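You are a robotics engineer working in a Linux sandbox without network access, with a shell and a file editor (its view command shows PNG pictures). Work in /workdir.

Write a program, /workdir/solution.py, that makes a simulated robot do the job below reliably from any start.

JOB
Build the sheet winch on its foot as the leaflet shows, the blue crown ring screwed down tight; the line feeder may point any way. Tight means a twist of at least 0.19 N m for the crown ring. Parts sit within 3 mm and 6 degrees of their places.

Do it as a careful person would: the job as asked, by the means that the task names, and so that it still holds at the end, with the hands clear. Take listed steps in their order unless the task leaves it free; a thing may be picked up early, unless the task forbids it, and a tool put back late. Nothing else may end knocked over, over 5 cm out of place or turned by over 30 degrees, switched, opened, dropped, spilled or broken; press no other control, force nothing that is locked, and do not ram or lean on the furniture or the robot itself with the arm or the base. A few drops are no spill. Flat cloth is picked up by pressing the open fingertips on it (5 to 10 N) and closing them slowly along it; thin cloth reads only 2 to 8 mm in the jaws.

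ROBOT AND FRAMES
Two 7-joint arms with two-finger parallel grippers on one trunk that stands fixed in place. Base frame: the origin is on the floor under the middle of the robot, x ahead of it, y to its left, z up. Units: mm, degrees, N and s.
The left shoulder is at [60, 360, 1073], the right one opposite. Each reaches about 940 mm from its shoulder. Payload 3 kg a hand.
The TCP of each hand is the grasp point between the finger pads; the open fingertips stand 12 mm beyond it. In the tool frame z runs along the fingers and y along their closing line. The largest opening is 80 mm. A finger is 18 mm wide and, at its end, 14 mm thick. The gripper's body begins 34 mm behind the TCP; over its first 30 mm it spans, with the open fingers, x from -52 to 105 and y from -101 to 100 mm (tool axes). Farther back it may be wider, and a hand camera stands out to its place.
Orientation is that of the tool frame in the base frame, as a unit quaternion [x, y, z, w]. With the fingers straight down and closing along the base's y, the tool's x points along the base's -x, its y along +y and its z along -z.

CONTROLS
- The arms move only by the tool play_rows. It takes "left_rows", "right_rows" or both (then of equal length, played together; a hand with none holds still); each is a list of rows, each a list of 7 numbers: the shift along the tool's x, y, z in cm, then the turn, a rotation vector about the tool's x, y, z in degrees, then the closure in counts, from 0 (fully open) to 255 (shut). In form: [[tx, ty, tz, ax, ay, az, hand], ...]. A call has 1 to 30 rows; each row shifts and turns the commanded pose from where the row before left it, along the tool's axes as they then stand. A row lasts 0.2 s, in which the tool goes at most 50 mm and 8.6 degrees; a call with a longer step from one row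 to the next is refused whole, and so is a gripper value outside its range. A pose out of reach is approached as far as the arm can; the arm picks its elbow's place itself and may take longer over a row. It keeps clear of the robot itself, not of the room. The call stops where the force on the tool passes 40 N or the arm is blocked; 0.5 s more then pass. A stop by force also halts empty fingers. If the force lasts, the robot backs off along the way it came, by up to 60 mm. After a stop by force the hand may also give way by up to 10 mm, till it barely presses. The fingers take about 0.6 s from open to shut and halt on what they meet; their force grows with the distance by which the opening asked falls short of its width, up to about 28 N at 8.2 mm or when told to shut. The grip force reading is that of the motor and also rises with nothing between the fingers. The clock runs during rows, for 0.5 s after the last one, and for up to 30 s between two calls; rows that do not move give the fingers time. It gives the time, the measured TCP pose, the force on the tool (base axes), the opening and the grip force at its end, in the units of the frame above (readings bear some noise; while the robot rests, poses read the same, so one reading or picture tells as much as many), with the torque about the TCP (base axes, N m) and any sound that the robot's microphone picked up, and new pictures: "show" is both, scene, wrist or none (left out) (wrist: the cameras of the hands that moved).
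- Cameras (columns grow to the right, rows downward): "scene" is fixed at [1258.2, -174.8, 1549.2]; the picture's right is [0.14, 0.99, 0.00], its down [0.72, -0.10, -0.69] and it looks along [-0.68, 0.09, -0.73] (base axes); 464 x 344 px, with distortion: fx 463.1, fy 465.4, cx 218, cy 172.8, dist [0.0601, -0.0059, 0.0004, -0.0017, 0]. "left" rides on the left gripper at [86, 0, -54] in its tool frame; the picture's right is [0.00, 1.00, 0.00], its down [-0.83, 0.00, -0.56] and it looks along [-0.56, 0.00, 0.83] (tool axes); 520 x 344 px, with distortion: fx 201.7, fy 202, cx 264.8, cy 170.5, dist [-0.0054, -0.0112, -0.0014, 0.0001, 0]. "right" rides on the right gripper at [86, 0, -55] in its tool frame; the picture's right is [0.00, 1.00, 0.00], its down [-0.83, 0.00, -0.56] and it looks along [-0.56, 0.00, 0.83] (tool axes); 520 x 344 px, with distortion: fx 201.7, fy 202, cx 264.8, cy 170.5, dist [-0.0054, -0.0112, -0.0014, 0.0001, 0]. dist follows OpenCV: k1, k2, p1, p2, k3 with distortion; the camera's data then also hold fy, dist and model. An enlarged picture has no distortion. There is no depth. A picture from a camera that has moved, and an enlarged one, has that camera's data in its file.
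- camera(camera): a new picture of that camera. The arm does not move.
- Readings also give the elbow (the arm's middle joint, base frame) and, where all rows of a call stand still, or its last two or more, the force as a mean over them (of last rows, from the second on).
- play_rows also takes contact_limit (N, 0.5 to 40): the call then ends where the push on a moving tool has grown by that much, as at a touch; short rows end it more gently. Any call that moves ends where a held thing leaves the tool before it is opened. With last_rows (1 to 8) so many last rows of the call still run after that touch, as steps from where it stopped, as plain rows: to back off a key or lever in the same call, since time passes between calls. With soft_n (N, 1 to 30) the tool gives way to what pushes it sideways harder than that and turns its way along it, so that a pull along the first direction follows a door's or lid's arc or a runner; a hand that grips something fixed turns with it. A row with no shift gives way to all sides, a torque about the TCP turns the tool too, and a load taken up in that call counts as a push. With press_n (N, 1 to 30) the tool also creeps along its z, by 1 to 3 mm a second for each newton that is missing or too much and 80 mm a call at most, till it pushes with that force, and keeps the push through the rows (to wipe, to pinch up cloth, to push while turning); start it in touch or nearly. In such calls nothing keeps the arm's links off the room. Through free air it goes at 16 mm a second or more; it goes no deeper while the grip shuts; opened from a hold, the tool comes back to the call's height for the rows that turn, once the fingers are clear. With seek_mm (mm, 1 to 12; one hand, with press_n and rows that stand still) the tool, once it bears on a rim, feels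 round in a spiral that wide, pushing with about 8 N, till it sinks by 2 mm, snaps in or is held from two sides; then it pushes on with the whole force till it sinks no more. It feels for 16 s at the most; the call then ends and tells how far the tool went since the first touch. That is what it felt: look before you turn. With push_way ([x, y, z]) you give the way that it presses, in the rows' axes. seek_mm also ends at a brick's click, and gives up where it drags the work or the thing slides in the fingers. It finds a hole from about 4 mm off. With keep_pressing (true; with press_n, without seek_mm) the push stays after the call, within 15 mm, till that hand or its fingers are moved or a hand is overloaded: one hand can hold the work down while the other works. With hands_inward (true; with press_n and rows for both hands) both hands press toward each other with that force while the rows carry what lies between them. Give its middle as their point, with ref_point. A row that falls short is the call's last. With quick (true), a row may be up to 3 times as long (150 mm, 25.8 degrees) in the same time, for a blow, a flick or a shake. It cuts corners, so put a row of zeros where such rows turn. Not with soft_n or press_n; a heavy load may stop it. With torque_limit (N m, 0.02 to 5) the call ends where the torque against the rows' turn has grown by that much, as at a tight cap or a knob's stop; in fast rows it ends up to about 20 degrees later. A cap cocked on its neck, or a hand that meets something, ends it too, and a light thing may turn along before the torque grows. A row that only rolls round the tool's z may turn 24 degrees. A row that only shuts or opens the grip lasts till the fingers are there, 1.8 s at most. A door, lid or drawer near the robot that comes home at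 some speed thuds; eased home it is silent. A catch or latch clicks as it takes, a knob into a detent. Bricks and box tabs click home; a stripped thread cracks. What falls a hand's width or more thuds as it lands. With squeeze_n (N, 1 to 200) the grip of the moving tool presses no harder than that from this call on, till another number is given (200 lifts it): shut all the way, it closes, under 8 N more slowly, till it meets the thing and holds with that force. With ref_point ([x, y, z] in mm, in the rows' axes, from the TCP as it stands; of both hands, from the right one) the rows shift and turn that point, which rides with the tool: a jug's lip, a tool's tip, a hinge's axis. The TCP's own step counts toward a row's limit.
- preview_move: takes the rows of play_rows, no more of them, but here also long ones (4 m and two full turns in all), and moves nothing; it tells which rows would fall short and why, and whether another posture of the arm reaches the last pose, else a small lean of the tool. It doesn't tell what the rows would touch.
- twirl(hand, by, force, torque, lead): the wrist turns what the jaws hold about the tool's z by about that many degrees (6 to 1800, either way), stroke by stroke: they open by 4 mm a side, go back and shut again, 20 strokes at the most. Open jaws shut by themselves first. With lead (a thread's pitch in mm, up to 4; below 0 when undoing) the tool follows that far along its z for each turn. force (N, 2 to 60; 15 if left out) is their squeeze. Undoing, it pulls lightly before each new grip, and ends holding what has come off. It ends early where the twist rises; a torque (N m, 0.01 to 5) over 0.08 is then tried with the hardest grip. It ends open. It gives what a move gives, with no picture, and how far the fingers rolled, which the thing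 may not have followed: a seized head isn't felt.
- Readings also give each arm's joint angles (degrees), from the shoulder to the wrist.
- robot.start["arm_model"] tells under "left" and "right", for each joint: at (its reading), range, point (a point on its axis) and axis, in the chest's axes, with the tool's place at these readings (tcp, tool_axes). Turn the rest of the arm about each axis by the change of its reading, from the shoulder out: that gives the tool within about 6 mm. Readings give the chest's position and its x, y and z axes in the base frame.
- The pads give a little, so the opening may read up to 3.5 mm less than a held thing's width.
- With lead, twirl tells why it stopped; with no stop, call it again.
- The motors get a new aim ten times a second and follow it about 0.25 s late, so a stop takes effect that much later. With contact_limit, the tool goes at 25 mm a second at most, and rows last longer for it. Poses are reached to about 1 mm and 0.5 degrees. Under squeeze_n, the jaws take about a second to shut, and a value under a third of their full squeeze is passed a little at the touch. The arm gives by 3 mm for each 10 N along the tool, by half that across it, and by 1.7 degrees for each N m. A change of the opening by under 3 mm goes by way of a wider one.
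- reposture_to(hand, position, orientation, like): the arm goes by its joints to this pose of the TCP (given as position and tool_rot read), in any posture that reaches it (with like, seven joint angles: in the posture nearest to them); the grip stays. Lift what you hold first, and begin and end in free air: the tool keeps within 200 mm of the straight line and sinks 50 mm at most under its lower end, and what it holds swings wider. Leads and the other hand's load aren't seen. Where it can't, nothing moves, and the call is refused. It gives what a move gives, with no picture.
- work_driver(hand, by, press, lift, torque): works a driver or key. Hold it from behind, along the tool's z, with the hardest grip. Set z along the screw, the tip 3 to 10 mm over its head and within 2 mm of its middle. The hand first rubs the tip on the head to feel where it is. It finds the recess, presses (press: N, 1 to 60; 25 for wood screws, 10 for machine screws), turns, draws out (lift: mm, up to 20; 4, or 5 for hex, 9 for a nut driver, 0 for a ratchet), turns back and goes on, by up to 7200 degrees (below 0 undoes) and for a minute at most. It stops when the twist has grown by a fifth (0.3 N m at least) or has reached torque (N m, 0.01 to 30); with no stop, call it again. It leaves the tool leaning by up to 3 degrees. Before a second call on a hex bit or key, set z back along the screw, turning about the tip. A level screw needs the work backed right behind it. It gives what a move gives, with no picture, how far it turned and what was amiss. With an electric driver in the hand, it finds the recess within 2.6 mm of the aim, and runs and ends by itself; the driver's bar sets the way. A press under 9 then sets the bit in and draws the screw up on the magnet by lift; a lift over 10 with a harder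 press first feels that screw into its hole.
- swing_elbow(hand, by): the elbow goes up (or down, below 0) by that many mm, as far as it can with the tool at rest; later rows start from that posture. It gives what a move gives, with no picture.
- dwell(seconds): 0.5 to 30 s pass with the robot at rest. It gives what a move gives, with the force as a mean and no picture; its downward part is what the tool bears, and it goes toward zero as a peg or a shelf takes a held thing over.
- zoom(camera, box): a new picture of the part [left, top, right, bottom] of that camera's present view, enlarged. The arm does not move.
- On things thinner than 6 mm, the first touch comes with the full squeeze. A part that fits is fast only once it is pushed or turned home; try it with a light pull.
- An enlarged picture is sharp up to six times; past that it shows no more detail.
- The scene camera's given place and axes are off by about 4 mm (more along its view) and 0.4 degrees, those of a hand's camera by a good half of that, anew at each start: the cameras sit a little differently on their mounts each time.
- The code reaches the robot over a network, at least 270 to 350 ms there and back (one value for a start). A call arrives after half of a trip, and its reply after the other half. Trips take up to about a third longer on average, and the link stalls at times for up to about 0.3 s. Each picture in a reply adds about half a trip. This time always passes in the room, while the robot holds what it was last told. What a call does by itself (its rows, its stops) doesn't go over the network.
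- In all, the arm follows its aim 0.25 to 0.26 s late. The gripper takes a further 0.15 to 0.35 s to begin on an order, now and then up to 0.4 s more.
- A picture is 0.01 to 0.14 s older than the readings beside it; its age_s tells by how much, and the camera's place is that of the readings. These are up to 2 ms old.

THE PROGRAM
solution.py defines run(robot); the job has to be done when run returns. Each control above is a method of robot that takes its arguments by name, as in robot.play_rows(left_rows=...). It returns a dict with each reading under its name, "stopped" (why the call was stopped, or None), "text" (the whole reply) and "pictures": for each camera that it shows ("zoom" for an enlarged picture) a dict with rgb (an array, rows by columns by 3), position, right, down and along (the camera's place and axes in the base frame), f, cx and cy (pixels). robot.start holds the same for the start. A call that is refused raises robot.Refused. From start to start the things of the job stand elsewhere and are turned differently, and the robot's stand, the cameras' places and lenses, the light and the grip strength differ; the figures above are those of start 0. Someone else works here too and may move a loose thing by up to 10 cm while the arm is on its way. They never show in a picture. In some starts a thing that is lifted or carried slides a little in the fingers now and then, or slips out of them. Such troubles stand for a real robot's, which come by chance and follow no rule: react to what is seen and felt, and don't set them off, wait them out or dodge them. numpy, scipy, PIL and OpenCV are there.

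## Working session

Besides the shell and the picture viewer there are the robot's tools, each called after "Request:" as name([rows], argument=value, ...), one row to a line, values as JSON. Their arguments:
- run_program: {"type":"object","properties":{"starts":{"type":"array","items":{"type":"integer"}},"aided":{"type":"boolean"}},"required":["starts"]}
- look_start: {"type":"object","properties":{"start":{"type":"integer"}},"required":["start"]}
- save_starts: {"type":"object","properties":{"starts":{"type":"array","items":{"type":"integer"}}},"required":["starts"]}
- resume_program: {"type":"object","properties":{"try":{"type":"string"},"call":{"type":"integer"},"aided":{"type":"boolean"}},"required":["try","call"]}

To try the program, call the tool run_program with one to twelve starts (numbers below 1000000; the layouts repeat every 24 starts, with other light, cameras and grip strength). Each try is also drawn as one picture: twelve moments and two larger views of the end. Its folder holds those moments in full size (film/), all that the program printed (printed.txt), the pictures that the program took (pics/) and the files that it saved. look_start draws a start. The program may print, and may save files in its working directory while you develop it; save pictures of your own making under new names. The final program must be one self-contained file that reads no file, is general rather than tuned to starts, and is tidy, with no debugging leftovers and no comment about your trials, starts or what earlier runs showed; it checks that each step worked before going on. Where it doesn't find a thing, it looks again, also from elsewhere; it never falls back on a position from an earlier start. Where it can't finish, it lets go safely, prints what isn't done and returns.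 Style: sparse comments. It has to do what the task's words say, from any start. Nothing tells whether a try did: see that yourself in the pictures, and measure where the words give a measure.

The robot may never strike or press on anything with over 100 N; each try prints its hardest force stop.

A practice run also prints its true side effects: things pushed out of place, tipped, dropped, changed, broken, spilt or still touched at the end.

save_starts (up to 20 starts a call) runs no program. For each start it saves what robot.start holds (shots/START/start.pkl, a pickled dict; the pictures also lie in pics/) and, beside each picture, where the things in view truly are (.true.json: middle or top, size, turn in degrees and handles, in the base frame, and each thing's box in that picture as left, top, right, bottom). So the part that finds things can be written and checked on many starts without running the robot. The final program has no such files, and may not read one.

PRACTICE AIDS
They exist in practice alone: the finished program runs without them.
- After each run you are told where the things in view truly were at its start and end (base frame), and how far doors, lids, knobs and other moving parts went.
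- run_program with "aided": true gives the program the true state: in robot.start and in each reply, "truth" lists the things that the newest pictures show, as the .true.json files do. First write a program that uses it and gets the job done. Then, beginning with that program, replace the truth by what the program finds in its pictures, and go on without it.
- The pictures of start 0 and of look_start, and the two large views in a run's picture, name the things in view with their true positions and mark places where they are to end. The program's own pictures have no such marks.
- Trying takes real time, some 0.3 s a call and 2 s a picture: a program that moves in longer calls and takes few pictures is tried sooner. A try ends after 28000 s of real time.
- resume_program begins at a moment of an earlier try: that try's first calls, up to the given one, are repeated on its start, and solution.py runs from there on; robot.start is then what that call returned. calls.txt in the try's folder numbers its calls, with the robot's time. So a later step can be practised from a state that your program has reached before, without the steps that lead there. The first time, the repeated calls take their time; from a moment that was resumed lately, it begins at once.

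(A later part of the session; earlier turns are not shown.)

```bash
cd /workdir; sed -n 1,300p dev/p6_job.py
```

```text
# ---------------------------------------------------------------- the job

POST = Kind("post", [Tube(0, 13, 0, 148.2)], 13, 149)
POST_TOP, CROWN_HOME, LEAD, TWIST = 148.2, 141, 1.5, 0.3
# Each part with its seat in the foot's frame: the offset from the post and the height of its underside.
STEPS = [(PIN, -37, 12), (PIN, 37, 12), (GEAR, -37, 22), (GEAR, 37, 22), (THRUST, 0, 41), (CAGE, 0, 49),
         (SPACER, 0, 71), (CAGE, 0, 81), (DRUM, 0, 24), (JAW, 0, 104), (FEEDER, 0, 131), (SHAFT, 0, 22),
         (CROWN, 0, 145)]


class Builder:
    def __init__(self, robot):
        self.robot = robot
        self.arms = [Arm(robot, "right"), Arm(robot, "left")]
        self.active = self.arms[0]
        self.foot = self.bench = None
        self.around, self.loose, self.built, self.tried = [], [], [], []
        self.first_pictures, self.first_things = {}, []
        self.handled = None
        self.tight = False

    def things(self, but=None):
        return [thing for thing in (self.foot, *self.around, *self.loose, *self.built) if thing and thing is not but]

    def inset(self, place):
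        """How far a place lies within the part of the bench that the things first stood on."""
        if self.bench is None:
            return 320 - norm((place - self.foot.place)[:2])
        return cv2.pointPolygonTest(self.bench, tuple(place[:2]), True)

    def other(self, arm):
        return self.arms[arm is self.arms[0]]

    # -------- moving

    def park(self, arm):
        pose = tool_pose([360, -350 * arm.sign, 1290], [0, 0, 0])
        if norm(arm.aim[:3, 3] - pose[:3, 3]) > 10:
            self.travel(arm, pose)

    def use(self, arm):
        self.park(self.other(arm))
        self.active = arm

    def travel(self, arm, goal):
        """Up, across and down, as high as the hand and its load need."""
        balls = hand_balls(round(max(arm.opening, 80 * (1 - arm.closure / 255))))
        if arm.held:
            balls = np.vstack([balls, np.pad(arm.held.rim(), ((0, 0), (0, 1)))])
        ways = []
        for height in range(900, 1250, 25):
            corners = raised(np.array([arm.aim, goal]), height)
            joints, room = arm.solve(corners)
            path = np.linspace(joints[0] + arm.joints - arm.solve(arm.aim[None])[0][0], joints[1], 50)
            centres = apply(arm.forward(path)[0], balls[:, :3])
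            gap = min(gaps(centres, balls[:, 3], self.things(), 25).min(), centres[..., 2].min() - TABLE - 70,
                      link_gaps(arm, path, self.things(), 35).min() - 10)
            ways.append((gap - 100 * (room.min() < 0), corners, joints[1]))
            if ways[-1][0] >= 25:
                break
        _, corners, joints = max(ways, key=lambda way: way[0])
        arm.go(corners[0])
        arm.swing(corners[1], joints)
        arm.go(goal)

    def face(self, arm, tool):
        """Goes to a place to look from, and takes the fingers out of the picture."""
        self.travel(arm, tool)
        if arm.closure:
            arm.fingers(80)

    def view(self, arm, thing, bearing, slope=30, distance=260, margin=20):
        """A picture of a thing from about this bearing (the hand's yaw) and slope from the vertical, or None."""
        angles = grid(circling(24), [0], np.arange(-20, 56, 8))
        tools = tool_pose(np.zeros(3), angles)
        cameras, things = tools @ CAMERA, self.things(thing)
        tools = raised(shifted(tools, thing.centre - distance * cameras[:, :3, 2] - cameras[:, :3, 3]), 925)
        costs = np.abs((angles[:, 0] - bearing + 180) % 360 - 180) / 15 + np.abs(180 - slant(cameras) - slope) / 4
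        costs += reach_costs(arm, tools, things) + np.where(hand_gaps(tools, 80, things, 30) > 20, 0, np.inf)
        best = np.argsort(costs)[:25]
        costs = costs[best] + [25 * hidden(thing.face() + UP, (tool @ CAMERA)[:3, 3], things).mean() for tool in tools[best]]
        if not np.isfinite(costs.min()):
            return None
        self.face(arm, tools[best[costs.argmin()]])
        return arm.look(thing.rim(), margin)

    # -------- finding

    def missing(self):
        """The kind of each part whose place is not known."""
        needed, known = [step[0] for step in STEPS], [thing.kind for thing in self.loose + self.built]
        return [kind for kind in PARTS for _ in range(needed.count(kind) - known.count(kind))]

    def look_over(self, shift):
        pictures = {}
        for arm in (self.active, self.other(self.active)):
            self.use(arm)
            for x, yaw, tilt in ((450, 0, 22), (610, 180 * arm.sign, 22), (780, 180 * arm.sign, 32)):
                tool = tool_pose(np.zeros(3), [yaw, 0, tilt])
                eye = (x + shift[0], -arm.sign * (140 + shift[1]), 1170)
                self.face(arm, shifted(tool, eye - (tool @ CAMERA)[:3, 3]))
                for left, top in product((65, 255), (0, 112)):
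                    pictures[eye, left, top] = arm.picture([left, top, left + 200, top + 132])
        return pictures

    def survey(self):
        """Looks over the whole bench with both hand cameras, and from other places while something is missing."""
        if self.handled in self.loose:
            self.loose.remove(self.handled)
            self.loose += self.study(self.handled, 0.35) if self.handled.kind is not SHAFT else []
        for shift in ((0, 0), (25, 70), (-25, -70)):
            taken = self.look_over(shift)
            pictures = list(taken.values())
            if not (all(arm.foot for arm in self.arms) or self.find_foot(pictures)):
                continue
            overhead = Overhead(pictures, self.foot.place, 540)
            self.around, self.loose = ([thing for thing in group if self.in_place(thing, pictures)]
                                       for group in (self.around, self.loose))
            if not self.find_surroundings(overhead):
                continue
            if SHAFT in self.missing():
                self.find_shaft(pictures)
            if taken.keys() == self.first_pictures.keys():
                self.find_moved([picture.news(self.first_pictures[key]) for key, picture in taken.items()])
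            for kind in dict.fromkeys(self.missing()):
                self.find_upright(overhead, kind)
            if not self.first_pictures:
                self.first_pictures, self.first_things = taken, self.things()
                rims = np.vstack([thing.rim() for thing in self.things()])
                self.bench = cv2.convexHull(rims[rims[:, 2] < TABLE + 5, :2].astype(np.float32))
            if not self.missing():
                return
        if not self.first_pictures:
            raise Trouble("the foot, the leaflet or the parts block is not in sight")

    def in_place(self, thing, pictures):
        others = self.things(thing)
        seen = refine(thing, pictures, [0.7, 0.7, 0, 0, 0, 0], others, rounds=5)
        return seen.match > 0.28 and off_colour(seen, pictures, others) < 0.15

    def find_foot(self, pictures):
        """Finds the foot, and measures it closely with each hand camera, which it also serves to calibrate."""
        found = Overhead(pictures, (650, 0), 520).find(FOOT, standing(np.arange(0, 180, 3)), 4, [])
        if not found:
            return False
        self.foot = found[0]
        for arm in (self.active, self.other(self.active)):
            self.use(arm)
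            views, fingers = [], []
            for bearing, slope, opening in ((0, 38, 80), (70, 30, 50), (130, 22, 24), (195, 5, 80)):
                views += filter(None, [self.view(arm, self.foot, bearing * arm.sign, slope, 380, 0)])
                if opening < 80:
                    arm.fingers(opening)
                    fingers.append(arm.look(apply(arm.pose, Pads(opening).lines[:, :3]), 8, 6))
            foot = calibrate(arm, self.foot, views, fingers)
            if foot.match < 0.35:
                return False
            arm.foot = foot
        self.foot = self.active.foot
        return True

    def fixture(self, kind):
        return next((thing for thing in self.around if thing.kind is kind), None)

    def find_surroundings(self, overhead):
        def facing(guess):
            return -400 < apply(inverse(guess.pose), self.foot.place[None])[0, 1] < -100

        yaw = rotation_vector(self.foot.pose[:3, :3])[2]
        for kind, yaws, plausible in ((LEAFLET, yaw + grid([0, 180], np.arange(-12, 13, 1.5)).sum(1), facing),
                                      (BLOCK, circling(120), bool),
                                      (PUMP, [0], lambda guess: norm(guess.place - self.foot.place) > 300)):
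            if not self.fixture(kind):
                found = overhead.find(kind, standing(yaws), 4, self.things(), plausible)
                self.around += found[:1] or [thing for thing in self.first_things if thing.kind is kind]
        return self.fixture(LEAFLET) and self.fixture(BLOCK)

    def find_shaft(self, pictures):
        """Looks for the shaft in its hole in the parts block."""
        guess = Thing(SHAFT, self.fixture(BLOCK).pose @ frame([10, 0, 4]))
        seen = refine(guess, pictures, [1, 1, 0, 0, 0, 0], self.things(), rounds=6)
        if seen.match < 0.36:
            views = self.views(guess)
            seen = refine(guess, views, [1.5, 1.5, 0, 0, 0, 0], self.things())
        self.loose += [seen] * (seen.match > 0.3)

    def find_upright(self, overhead, kind):
        """Adds the parts of a kind that lie as they were laid out. All that is not plain to see gets a close look."""
        count = self.missing().count(kind) * (kind is not SHAFT)
        if not count:
            return
        guesses = overhead.find(kind, RING_RESTS if kind is FEEDER else standing(), count + 3 + 6 * (kind is PIN), self.things(),
                                lambda guess: self.inset(guess.place) > -130)[:count + 3]
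        sure = [guess for guess in guesses[:count] if guess.match > 0.36 and kind is not FEEDER and not self.first_pictures]
        self.loose += sure
        studied = []
        for guess in guesses:
            if len(sure) + sum(part.match > 0.42 for part in studied) < count and not clashes(guess, sure + studied):
                studied += self.study(guess, 0.35)
        self.loose += sorted(studied, key=lambda part: -part.match)[:count - len(sure)]

    def find_moved(self, news):
        """Looks for missing parts, however they lie, where the bench has changed since it was first seen."""
        steps = np.arange(-450, 451, 6)
        spots = grid(steps, steps, [12, 42, 70, 98, 126, 154]) + self.foot.place
        low = spots[:, 2] < TABLE + 20
        near = np.min([thing.distance(spots, 20) for thing in self.things() if thing.kind is not LEAFLET], axis=0) < 20
        spots = spots[low | near]
        spots = spots[[self.inset(spot) > -130 for spot in spots]]
        for _ in range(6):
            if not self.missing():
                return
            news = [picture.without([thing for thing in self.things() if thing not in self.first_things]) for picture in news]
            merits = newness(spots, news)
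            spot = spots[np.argmax(merits * np.where(spots[:, 2] < TABLE + 20, 1, 0.7))]
            if merits.max() < 0.04:
                return
            spots = spots[norm(spots - spot) > 35]
            views = self.views(Thing(SPOT, frame(spot)), 15 + max(np.hypot(kind.radius, kind.height / 2) for kind in self.missing()))
            fits = filter(None, (hunt(kind, spot, views, news, self.things()) for kind in set(self.missing())))
            self.loose += sorted(fits, key=lambda fit: fit.match)[-1:]

    def views(self, thing, margin=30):
        """Close views from three sides."""
        arm = min(self.arms, key=lambda arm: norm(arm.shoulder - thing.place) - 100 * (arm is self.active))
        self.use(arm)
        return list(filter(None, (self.view(arm, thing, bearing * arm.sign, 28, 260, margin) for bearing in (20, 110, 200))))

    def study(self, guess, match=0.27):
        """Measures a part's whole pose from close by. Returns a list that holds it, or is empty if it is not there."""
        views, others = self.views(guess), self.things()
        seen = (fit_feeder if guess.kind is FEEDER else fit_round)(guess, views, others)
        return [seen] if seen.match > match and off_colour(seen, views, others) < 0.15 else []

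    # -------- handling

    def take(self, part, pick):
        arm, grip, others = pick.arm, pick.grip, self.things(part)
        self.use(arm)
        self.tried.append(pick)
        self.handled = part
        posed, tool = Thing(part.kind, pick.pose), pick.tool
        way = unit(UP - tool[2, 1] * tool[:3, 1])
        depth = np.clip((posed.rim() @ way).max() - tool[:3, 3] @ way + 14, 10, 45)
        arm.fingers(grip.opening)
        self.travel(arm, shifted(tool, (depth + 22) * way))
        picture = arm.look(posed.rim())
        # A single view of a shiny rod on its side tells less than the three that it was found in.
        shift = 0.3 if part.kind in RODS and part.lying else 2
        spread = [2, 2, 0.7, 1.5, 1.5, 1.5] if part.kind is FEEDER else [shift, shift, 0, 0, 0, shift * yaw_spread(posed) / 6]
        seen = refine(posed, [picture], spread, others)
        if seen.match < 0.2 or off_colour(seen, [picture], others) > 0.2:
            raise Trouble(f"the {part.kind.name} is not where it was")
        tool = seen.pose @ grip.tool
        for gap in (depth + 4, 5, 0):
            if arm.creep(shifted(tool, gap * way), 6) and (gap or norm((arm.pose - tool)[:3, 3]) > 2.5):
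                raise Trouble(f"the fingers met something on their way to the {part.kind.name}")
        arm.expect(arm.fingers(0))
        if abs(arm.opening + 1 - grip.width) > 3:
            arm.fingers(grip.opening)
            raise Trouble(f"the fingers missed the {part.kind.name}")
        self.loose.remove(part)
        held = inverse(arm.pose) @ seen.pose
        arm.held = Thing(part.kind, shifted(held, [0, inverse(grip.tool)[1, 3] - held[1, 3], 0]))
        arm.expect(arm.move(shifted(arm.aim, 30 * way), 8))

    def look_in_hand(self, arm):
        """Measures how the part sits between the fingers. Returns how far its edges have moved."""
        picture = arm.look(apply(arm.pose, arm.held.rim()), 15)
        before = Thing(arm.held.kind, picture.tool @ arm.held.pose)
        pivot = frame(apply(picture.tool, 5 * UP[None])[0]) @ turn("z", arm.angles(arm.pose)[0])
        yaw = float(before.kind is FEEDER or before.lying)
        seen = refine(before, [picture], [0.6, 0.3, 0.5, 0.5, 0.7, yaw], self.things(), pivot)
        pitches = np.arange(-40.0, 41, 10) if seen.match < 0.3 and before.kind is not PIN else [0.0]
        # How far a pin has sunk cannot be seen from straight above.
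        sag = 3 * norm(unit(picture.pose[:3, 3] - before.centre)[:2]) if before.kind is PIN else 3
        slid = max((refine(Thing(before.kind, pivot @ turn("y", pitch) @ inverse(pivot) @ before.pose), [picture],
                           [0.6, 0.3, sag, 1 + yaw, 3.5, yaw], self.things(), pivot, 14) for pitch in pitches),
                   key=lambda fit: fit.match)
        if slid.match > seen.match + (0.07 if len(pitches) == 1 else 0.12):
            seen = slid
        if seen.match < 0.15:
            return np.inf
        arm.held = Thing(seen.kind, inverse(picture.tool) @ seen.pose)
        return norm(apply(seen.pose @ inverse(before.pose), before.rim()) - before.rim()).max()

    def hover(self, arm, goal):
        """Brings the held part over its goal. Returns the pose that it is to get, and the height at which to let go."""
        for _ in range(3):
            costs, (drop,) = goal.costs(arm, arm.held.kind, [arm.grip()], self.things(), 1.5 if goal.entry else 5)
            if np.isinf(costs).all():
                raise Trouble(f"the {arm.held.kind.name} cannot reach its place as it is held")
            pose = goal.poses[costs.argmin()]
            over = shifted(pose @ arm.grip().tool, (goal.entry + 18) * UP)
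            if norm((over - arm.pose)[:3, 3]) > 15 or np.abs(over - arm.pose)[:3, :3].max() > 0.15:
                self.travel(arm, over)
            if self.look_in_hand(arm) < 4:
                return pose, drop
```

```bash
cd /workdir; sed -n 301,600p dev/p6_job.py
```

```text
        raise Trouble(f"the {arm.held.kind.name} is not as it was between the fingers")

    def release(self, arm):
        arm.held = None
        arm.expect(arm.fingers(arm.opening + 10))
        arm.go(shifted(arm.aim, 40 * UP))

    def lower(self, arm, pose, entry, drop):
        """Lowers the held part along its guide; if it catches, lifts it again and returns False."""
        tool, aim = pose @ arm.grip().tool, drop or -5

        def height():
            return (arm.pose @ arm.held.pose)[2, 3] - pose[2, 3]

        stopped = (arm.creep(shifted(tool, (entry + 9) * UP), 6) or arm.creep(shifted(tool, (entry + 3) * UP), 6)
                   or arm.creep(shifted(tool, aim * UP), 8))
        if stopped and arm.opening > 5 and max(entry - 4, drop + 3) < height() < entry + 4:
            arm.play([arm.aim] * 3, press_n=9, seek_mm=4, push_way=(-UP @ arm.pose[:3, :3]).tolist())
            if drop + 2 < height() < entry - 3:
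                arm.creep(shifted(arm.pose, (aim - height()) * UP), 8)
        if arm.opening < 5:
            raise Trouble(f"the {arm.held.kind.name} slipped out")
        if height() < drop + np.clip(entry / 2, 2.5, 4.5):
            return True
        arm.expect(arm.move(shifted(arm.pose, (entry + 18 - height()) * UP), 8))
        return False

    def insert(self, arm, goal):
        for _ in range(3):
            pose, drop = self.hover(arm, goal)
            if self.lower(arm, pose, goal.entry, drop):
                self.release(arm)
                return pose
        raise Trouble(f"the {arm.held.kind.name} does not go into its place")

    def set_down(self, arm, pose):
        """Lowers the held part over this pose until it touches, and lets go."""
        tool = pose @ arm.grip().tool
        if not arm.creep(shifted(tool, 6 * UP), 4):
            arm.creep(shifted(tool, -6 * UP), 3)
        self.release(arm)

    def free_spots(self, rests, part):
        """These poses of a part, moved to roomy spots of bare bench that both arms reach well."""
        spots = apply(self.foot.pose, grid(np.arange(-300, 301, 10), np.arange(-300, 301, 10), [0]))
        room = np.min([[self.inset(spot) + 10 for spot in spots],
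                       *(thing.distance(spots + 5 * UP, 130) for thing in self.things(part))], axis=0)
        room -= norm(Thing(part.kind, rests[0]).rim()[:, :2]).max()
        merit = np.where(room > 5, np.minimum(room, 40) - 0.08 * norm(spots[:, :2] - [500, 0]), -np.inf)
        poses = []
        while len(poses) < 4 * len(rests) and np.isfinite(merit.max()):
            spot = spots[merit.argmax()]
            merit[norm(spots - spot) < 70] = -np.inf
            poses.extend(shifted(rests, spot * [1, 1, 0]))
        return np.array(poses)

    def routes(self, part, goal_for, instead_of=None, cramped=False):
        things = self.things(instead_of or part)
        options = [pick for arm in self.arms for pick in picks(arm, part, things, self.tried, cramped)]
        return routes(options, part.kind, goal_for, things)

    def routes_aside(self, part, rests, instead_of=None, cramped=False):
        goal = Goal(self.free_spots(rests, instead_of or part))
        return self.routes(part, lambda arm: goal, instead_of, cramped) if len(goal.poses) else []

    def plan_aside(self, part, wanted):
        """A pick and a pose on bare bench for a part. A `wanted` one goes where it can be taken onward, if it can."""
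        ways = rests_aside(part.kind)
        for cramped in (False, True):
            fallback = None
            for index, rests in enumerate(ways):
                for _, pick, pose in self.routes_aside(part, rests, None, cramped)[:24:3]:
                    moved = Thing(part.kind, pose)
                    if (not wanted or self.routes(moved, self.seat, part)
                            or any(self.routes_aside(moved, handier, part) for handier in ways[:index])):
                        return pick, pose
                    fallback = fallback or (pick, pose)
            if fallback:
                return fallback
        return None

    def set_aside(self, part, wanted=False):
        """Moves a part to bare bench. Returns whether there was a way."""
        plan = self.plan_aside(part, wanted)
        if not plan:
            return False
        pick, pose = plan
        self.take(part, pick)
        centre = frame(Thing(part.kind, pose).centre)
        pose, _ = self.hover(pick.arm, Goal(centre @ turn("z", np.array([0.0, -10, 10])) @ inverse(centre) @ pose))
        self.set_down(pick.arm, pose)
        seen = self.study(Thing(part.kind, pose))
        if not seen:
            raise Trouble(f"the {part.kind.name} is not where it was set down")
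        self.loose += seen
        return True

    # -------- building

    def seat(self, arm):
        """The goal of the next part, as this arm sees the foot."""
        kind, x, z = STEPS[len(self.built)]
        poses = arm.foot.pose @ frame([x, 0, z]) @ (FINE_SPINS if x else SPINS)
        return Goal(poses, {PIN: 22, GEAR: 39}.get(kind, POST_TOP) - z, None if x else Thing(POST, arm.foot.pose))

    def seated(self, part, but=None, match=0.26):
        """Looks whether a part sits in this pose, from other sides too if it does not seem so."""
        arm, others = self.active, self.things(but)
        bearing = arm.angles(arm.aim)[0]
        for side in (0, 100, -100):
            views = list(filter(None, [self.view(arm, part, bearing + side, 45, 220)]))
            seen = refine(part, views, [0.25, 0.25, 2, 0, 0, 3 * (part.kind is FEEDER)], others, part.pose)
            if seen.match > match and abs(seen.place[2] - part.place[2]) < 2.5 and off_colour(seen, views, others) < 0.2:
                return True
        return False

    def advance(self):
        """Fits the next part, or else moves what stands in the way of that."""
        kind = STEPS[len(self.built)][0]
        parts = [thing for thing in self.loose if thing.kind is kind]
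        if not parts:
            for feeder in self.loose:
                if feeder.kind is FEEDER and not self.tried and self.set_aside(feeder):
                    break
            raise Trouble(f"the {kind.name} is not in sight")
        on_foot = [thing for thing in self.loose if self.foot.distance(thing.rim() * [1, 1, 0] + (TABLE + 6) * UP, 1).min() < -3]
        parts = [part for part in parts if part in on_foot] or parts
        seat = self.seat(self.active).poses[0]
        for part in parts:
            if norm(part.place - seat[:3, 3]) < 2.5 and slant(part.pose) < 6:
                self.loose.remove(part)
                return self.count_in(part)
        for thing in self.loose:
            on_part = any(covers(thing, part) and not covers(part, thing) for part in parts)
            if thing not in parts and (on_part or thing in on_foot):
                return self.make_way(thing, wanted=False)
        plans = ([(*route, part) for part in parts for route in self.routes(part, self.seat)[:1]]
                 or [(*route, part) for part in parts for route in self.routes(part, self.seat, cramped=True)[:1]])
        if not plans:
            return self.make_way(parts[0], wanted=True)
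        _, pick, _, part = min(plans, key=lambda plan: plan[0])
        self.take(part, pick)
        part = Thing(kind, self.insert(pick.arm, self.seat(pick.arm)))
        if not self.seated(part):
            raise Trouble(f"the {kind.name} does not sit in its place")
        self.count_in(part)

    def count_in(self, part):
        self.built.append(part)
        self.tried.clear()

    def make_way(self, part, wanted):
        """Lays a part where it is handier, or else moves a neighbour that hems it in, or else pushes it clear."""
        if self.set_aside(part, wanted):
            return
        gaps_to = {thing: thing.distance(part.rim(), 99).min() for thing in self.loose if thing.kind is not SHAFT}
        near = [thing for thing in sorted(gaps_to, key=gaps_to.get) if thing is not part and gaps_to[thing] < 80]
        rest = [thing for thing in self.things(part) if thing not in near]
        if any(picks(arm, part, rest, [], True) for arm in self.arms) and any(map(self.set_aside, near)):
            return
        self.handled = part
        self.shove(part)
        raise Trouble(f"no grip suits the {part.kind.name}")

    def shove(self, part):
        """Pushes a part with the fingertips, toward the robot and away from the post if it can."""
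        def cost(way):
            end = (part.centre + way[2])[:2]
            return way[0] + 0.5 * norm(end - [450, 0]) - min(norm(end - self.foot.place[:2]), 130)

        ways = [(*way, arm) for arm in self.arms for way in shoves(arm, part, self.things(part))
                if self.inset(part.centre + way[2]) > min(self.inset(part.centre), 0)]
        if ways:
            _, start, shift, arm = min(ways, key=cost)
            self.use(arm)
            arm.fingers(0)
            self.travel(arm, shifted(start, 40 * UP))
            self.loose.remove(part)
            if not arm.creep(shifted(start, 4 * UP), 6):
                arm.creep(start, 4)
                arm.creep(shifted(arm.pose, shift), 8)
            arm.go(shifted(arm.aim, 40 * UP))

    def twirl(self, height, **options):
        """Turns the crown ring, which sits at this height on the post. Returns the robot's reply."""
        grip = GRIPS[CROWN][1]
        seats = {arm: arm.foot.pose @ frame(height * UP) @ SPINS for arm in self.arms}
        costs = {arm: stand_costs(arm, seats[arm], [grip], self.things(self.built[-1])) for arm in self.arms}
        arm = min(self.arms, key=lambda arm: costs[arm].min() - 5 * (arm is self.active))
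        tool = seats[arm][costs[arm].argmin()] @ grip.tool
        self.use(arm)
        arm.fingers(grip.opening + 6)
        self.travel(arm, shifted(tool, 35 * UP))
        for gap in (20, 5, 0):
            arm.expect(arm.creep(shifted(tool, gap * UP), 6))
        reply = arm.read(self.robot.twirl(hand=arm.side, lead=LEAD * np.sign(options["by"]), **options))
        arm.aim = arm.pose
        arm.fingers(72)
        arm.go(shifted(arm.aim, 40 * UP))
        return reply

    def tighten(self):
        """Runs the crown ring down lightly, sees that it is home, and then tightens it."""
        home = Thing(CROWN, self.active.foot.pose @ frame(CROWN_HOME * UP))
        self.twirl(STEPS[-1][2] - 1, by=1400)
        if not self.seated(home, self.built[-1]):
            self.twirl(CROWN_HOME + 2, by=-1200)
            raise Trouble("the crown ring does not run down its thread")
        for _ in range(4):
            reply = self.twirl(CROWN_HOME, by=360, torque=TWIST)
            if "torque asked for" in (reply["stopped"] or "") and abs(reply["fingers rolled"]) < 10:
                self.tight = True
                return
        raise Trouble("the crown ring does not get tight")

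    def free_hand(self):
        """Sets down what the hand still holds, on bare bench or else where it came from."""
        arm = self.active
        arm.aim = arm.pose
        arm.play([arm.aim] * 3)
        if arm.held and arm.opening > 5:
            part = Thing(arm.held.kind, arm.pose @ arm.held.pose)
            as_held = shifted(part.pose, np.r_[-part.centre[:2], TABLE - part.rim()[:, 2].min()])
            pose = self.tried[-1].pose
            for rests in (*rests_aside(part.kind), turn("z", circling(18)) @ as_held):
                poses = self.free_spots(rests, part)
                costs = stand_costs(arm, poses, [arm.grip()], self.things()) if len(poses) else np.array(np.inf)
                if np.isfinite(costs.min()):
                    pose = poses[costs.argmin()]
                    break
            self.travel(arm, shifted(pose @ arm.grip().tool, 30 * UP))
            self.look_in_hand(arm)
            self.set_down(arm, pose)
        arm.held = None

    def recover(self):
        """Frees the hand, sees whether the part has got into its seat after all, and looks over the bench."""
        self.free_hand()
        if len(self.built) < len(STEPS):
            kind = STEPS[len(self.built)][0]
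            if self.tried and kind is not FEEDER and norm((self.active.pose[:3, 3] - self.foot.place)[:2]) < 200:
                part = Thing(kind, self.seat(self.active).poses[0])
                if self.seated(part, match=0.4):
                    self.count_in(part)
            self.survey()

    def run(self):
        trouble, tries = Trouble("nothing has been seen yet"), 0
        while not self.tight and tries < 10:
            count = len(self.built)
            try:
                if trouble:
                    self.recover()
                trouble = self.advance() if len(self.built) < len(STEPS) else self.tighten()
            except (Trouble, self.robot.Refused) as error:
                trouble = error
            tries = 0 if len(self.built) > count else tries + 1
        for last in (self.free_hand, *(partial(self.park, arm) for arm in self.arms)):
            try:
                last()
            except (Trouble, self.robot.Refused) as error:
                print("While clearing the hands:", error)
        if not self.tight:
            left = [kind.name for kind, _, _ in STEPS[len(self.built):]]
            print(f"Not done: {', '.join(left + ['tightening the crown ring'])}. Last trouble: {trouble}")


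def run(robot):
    Builder(robot).run()
```

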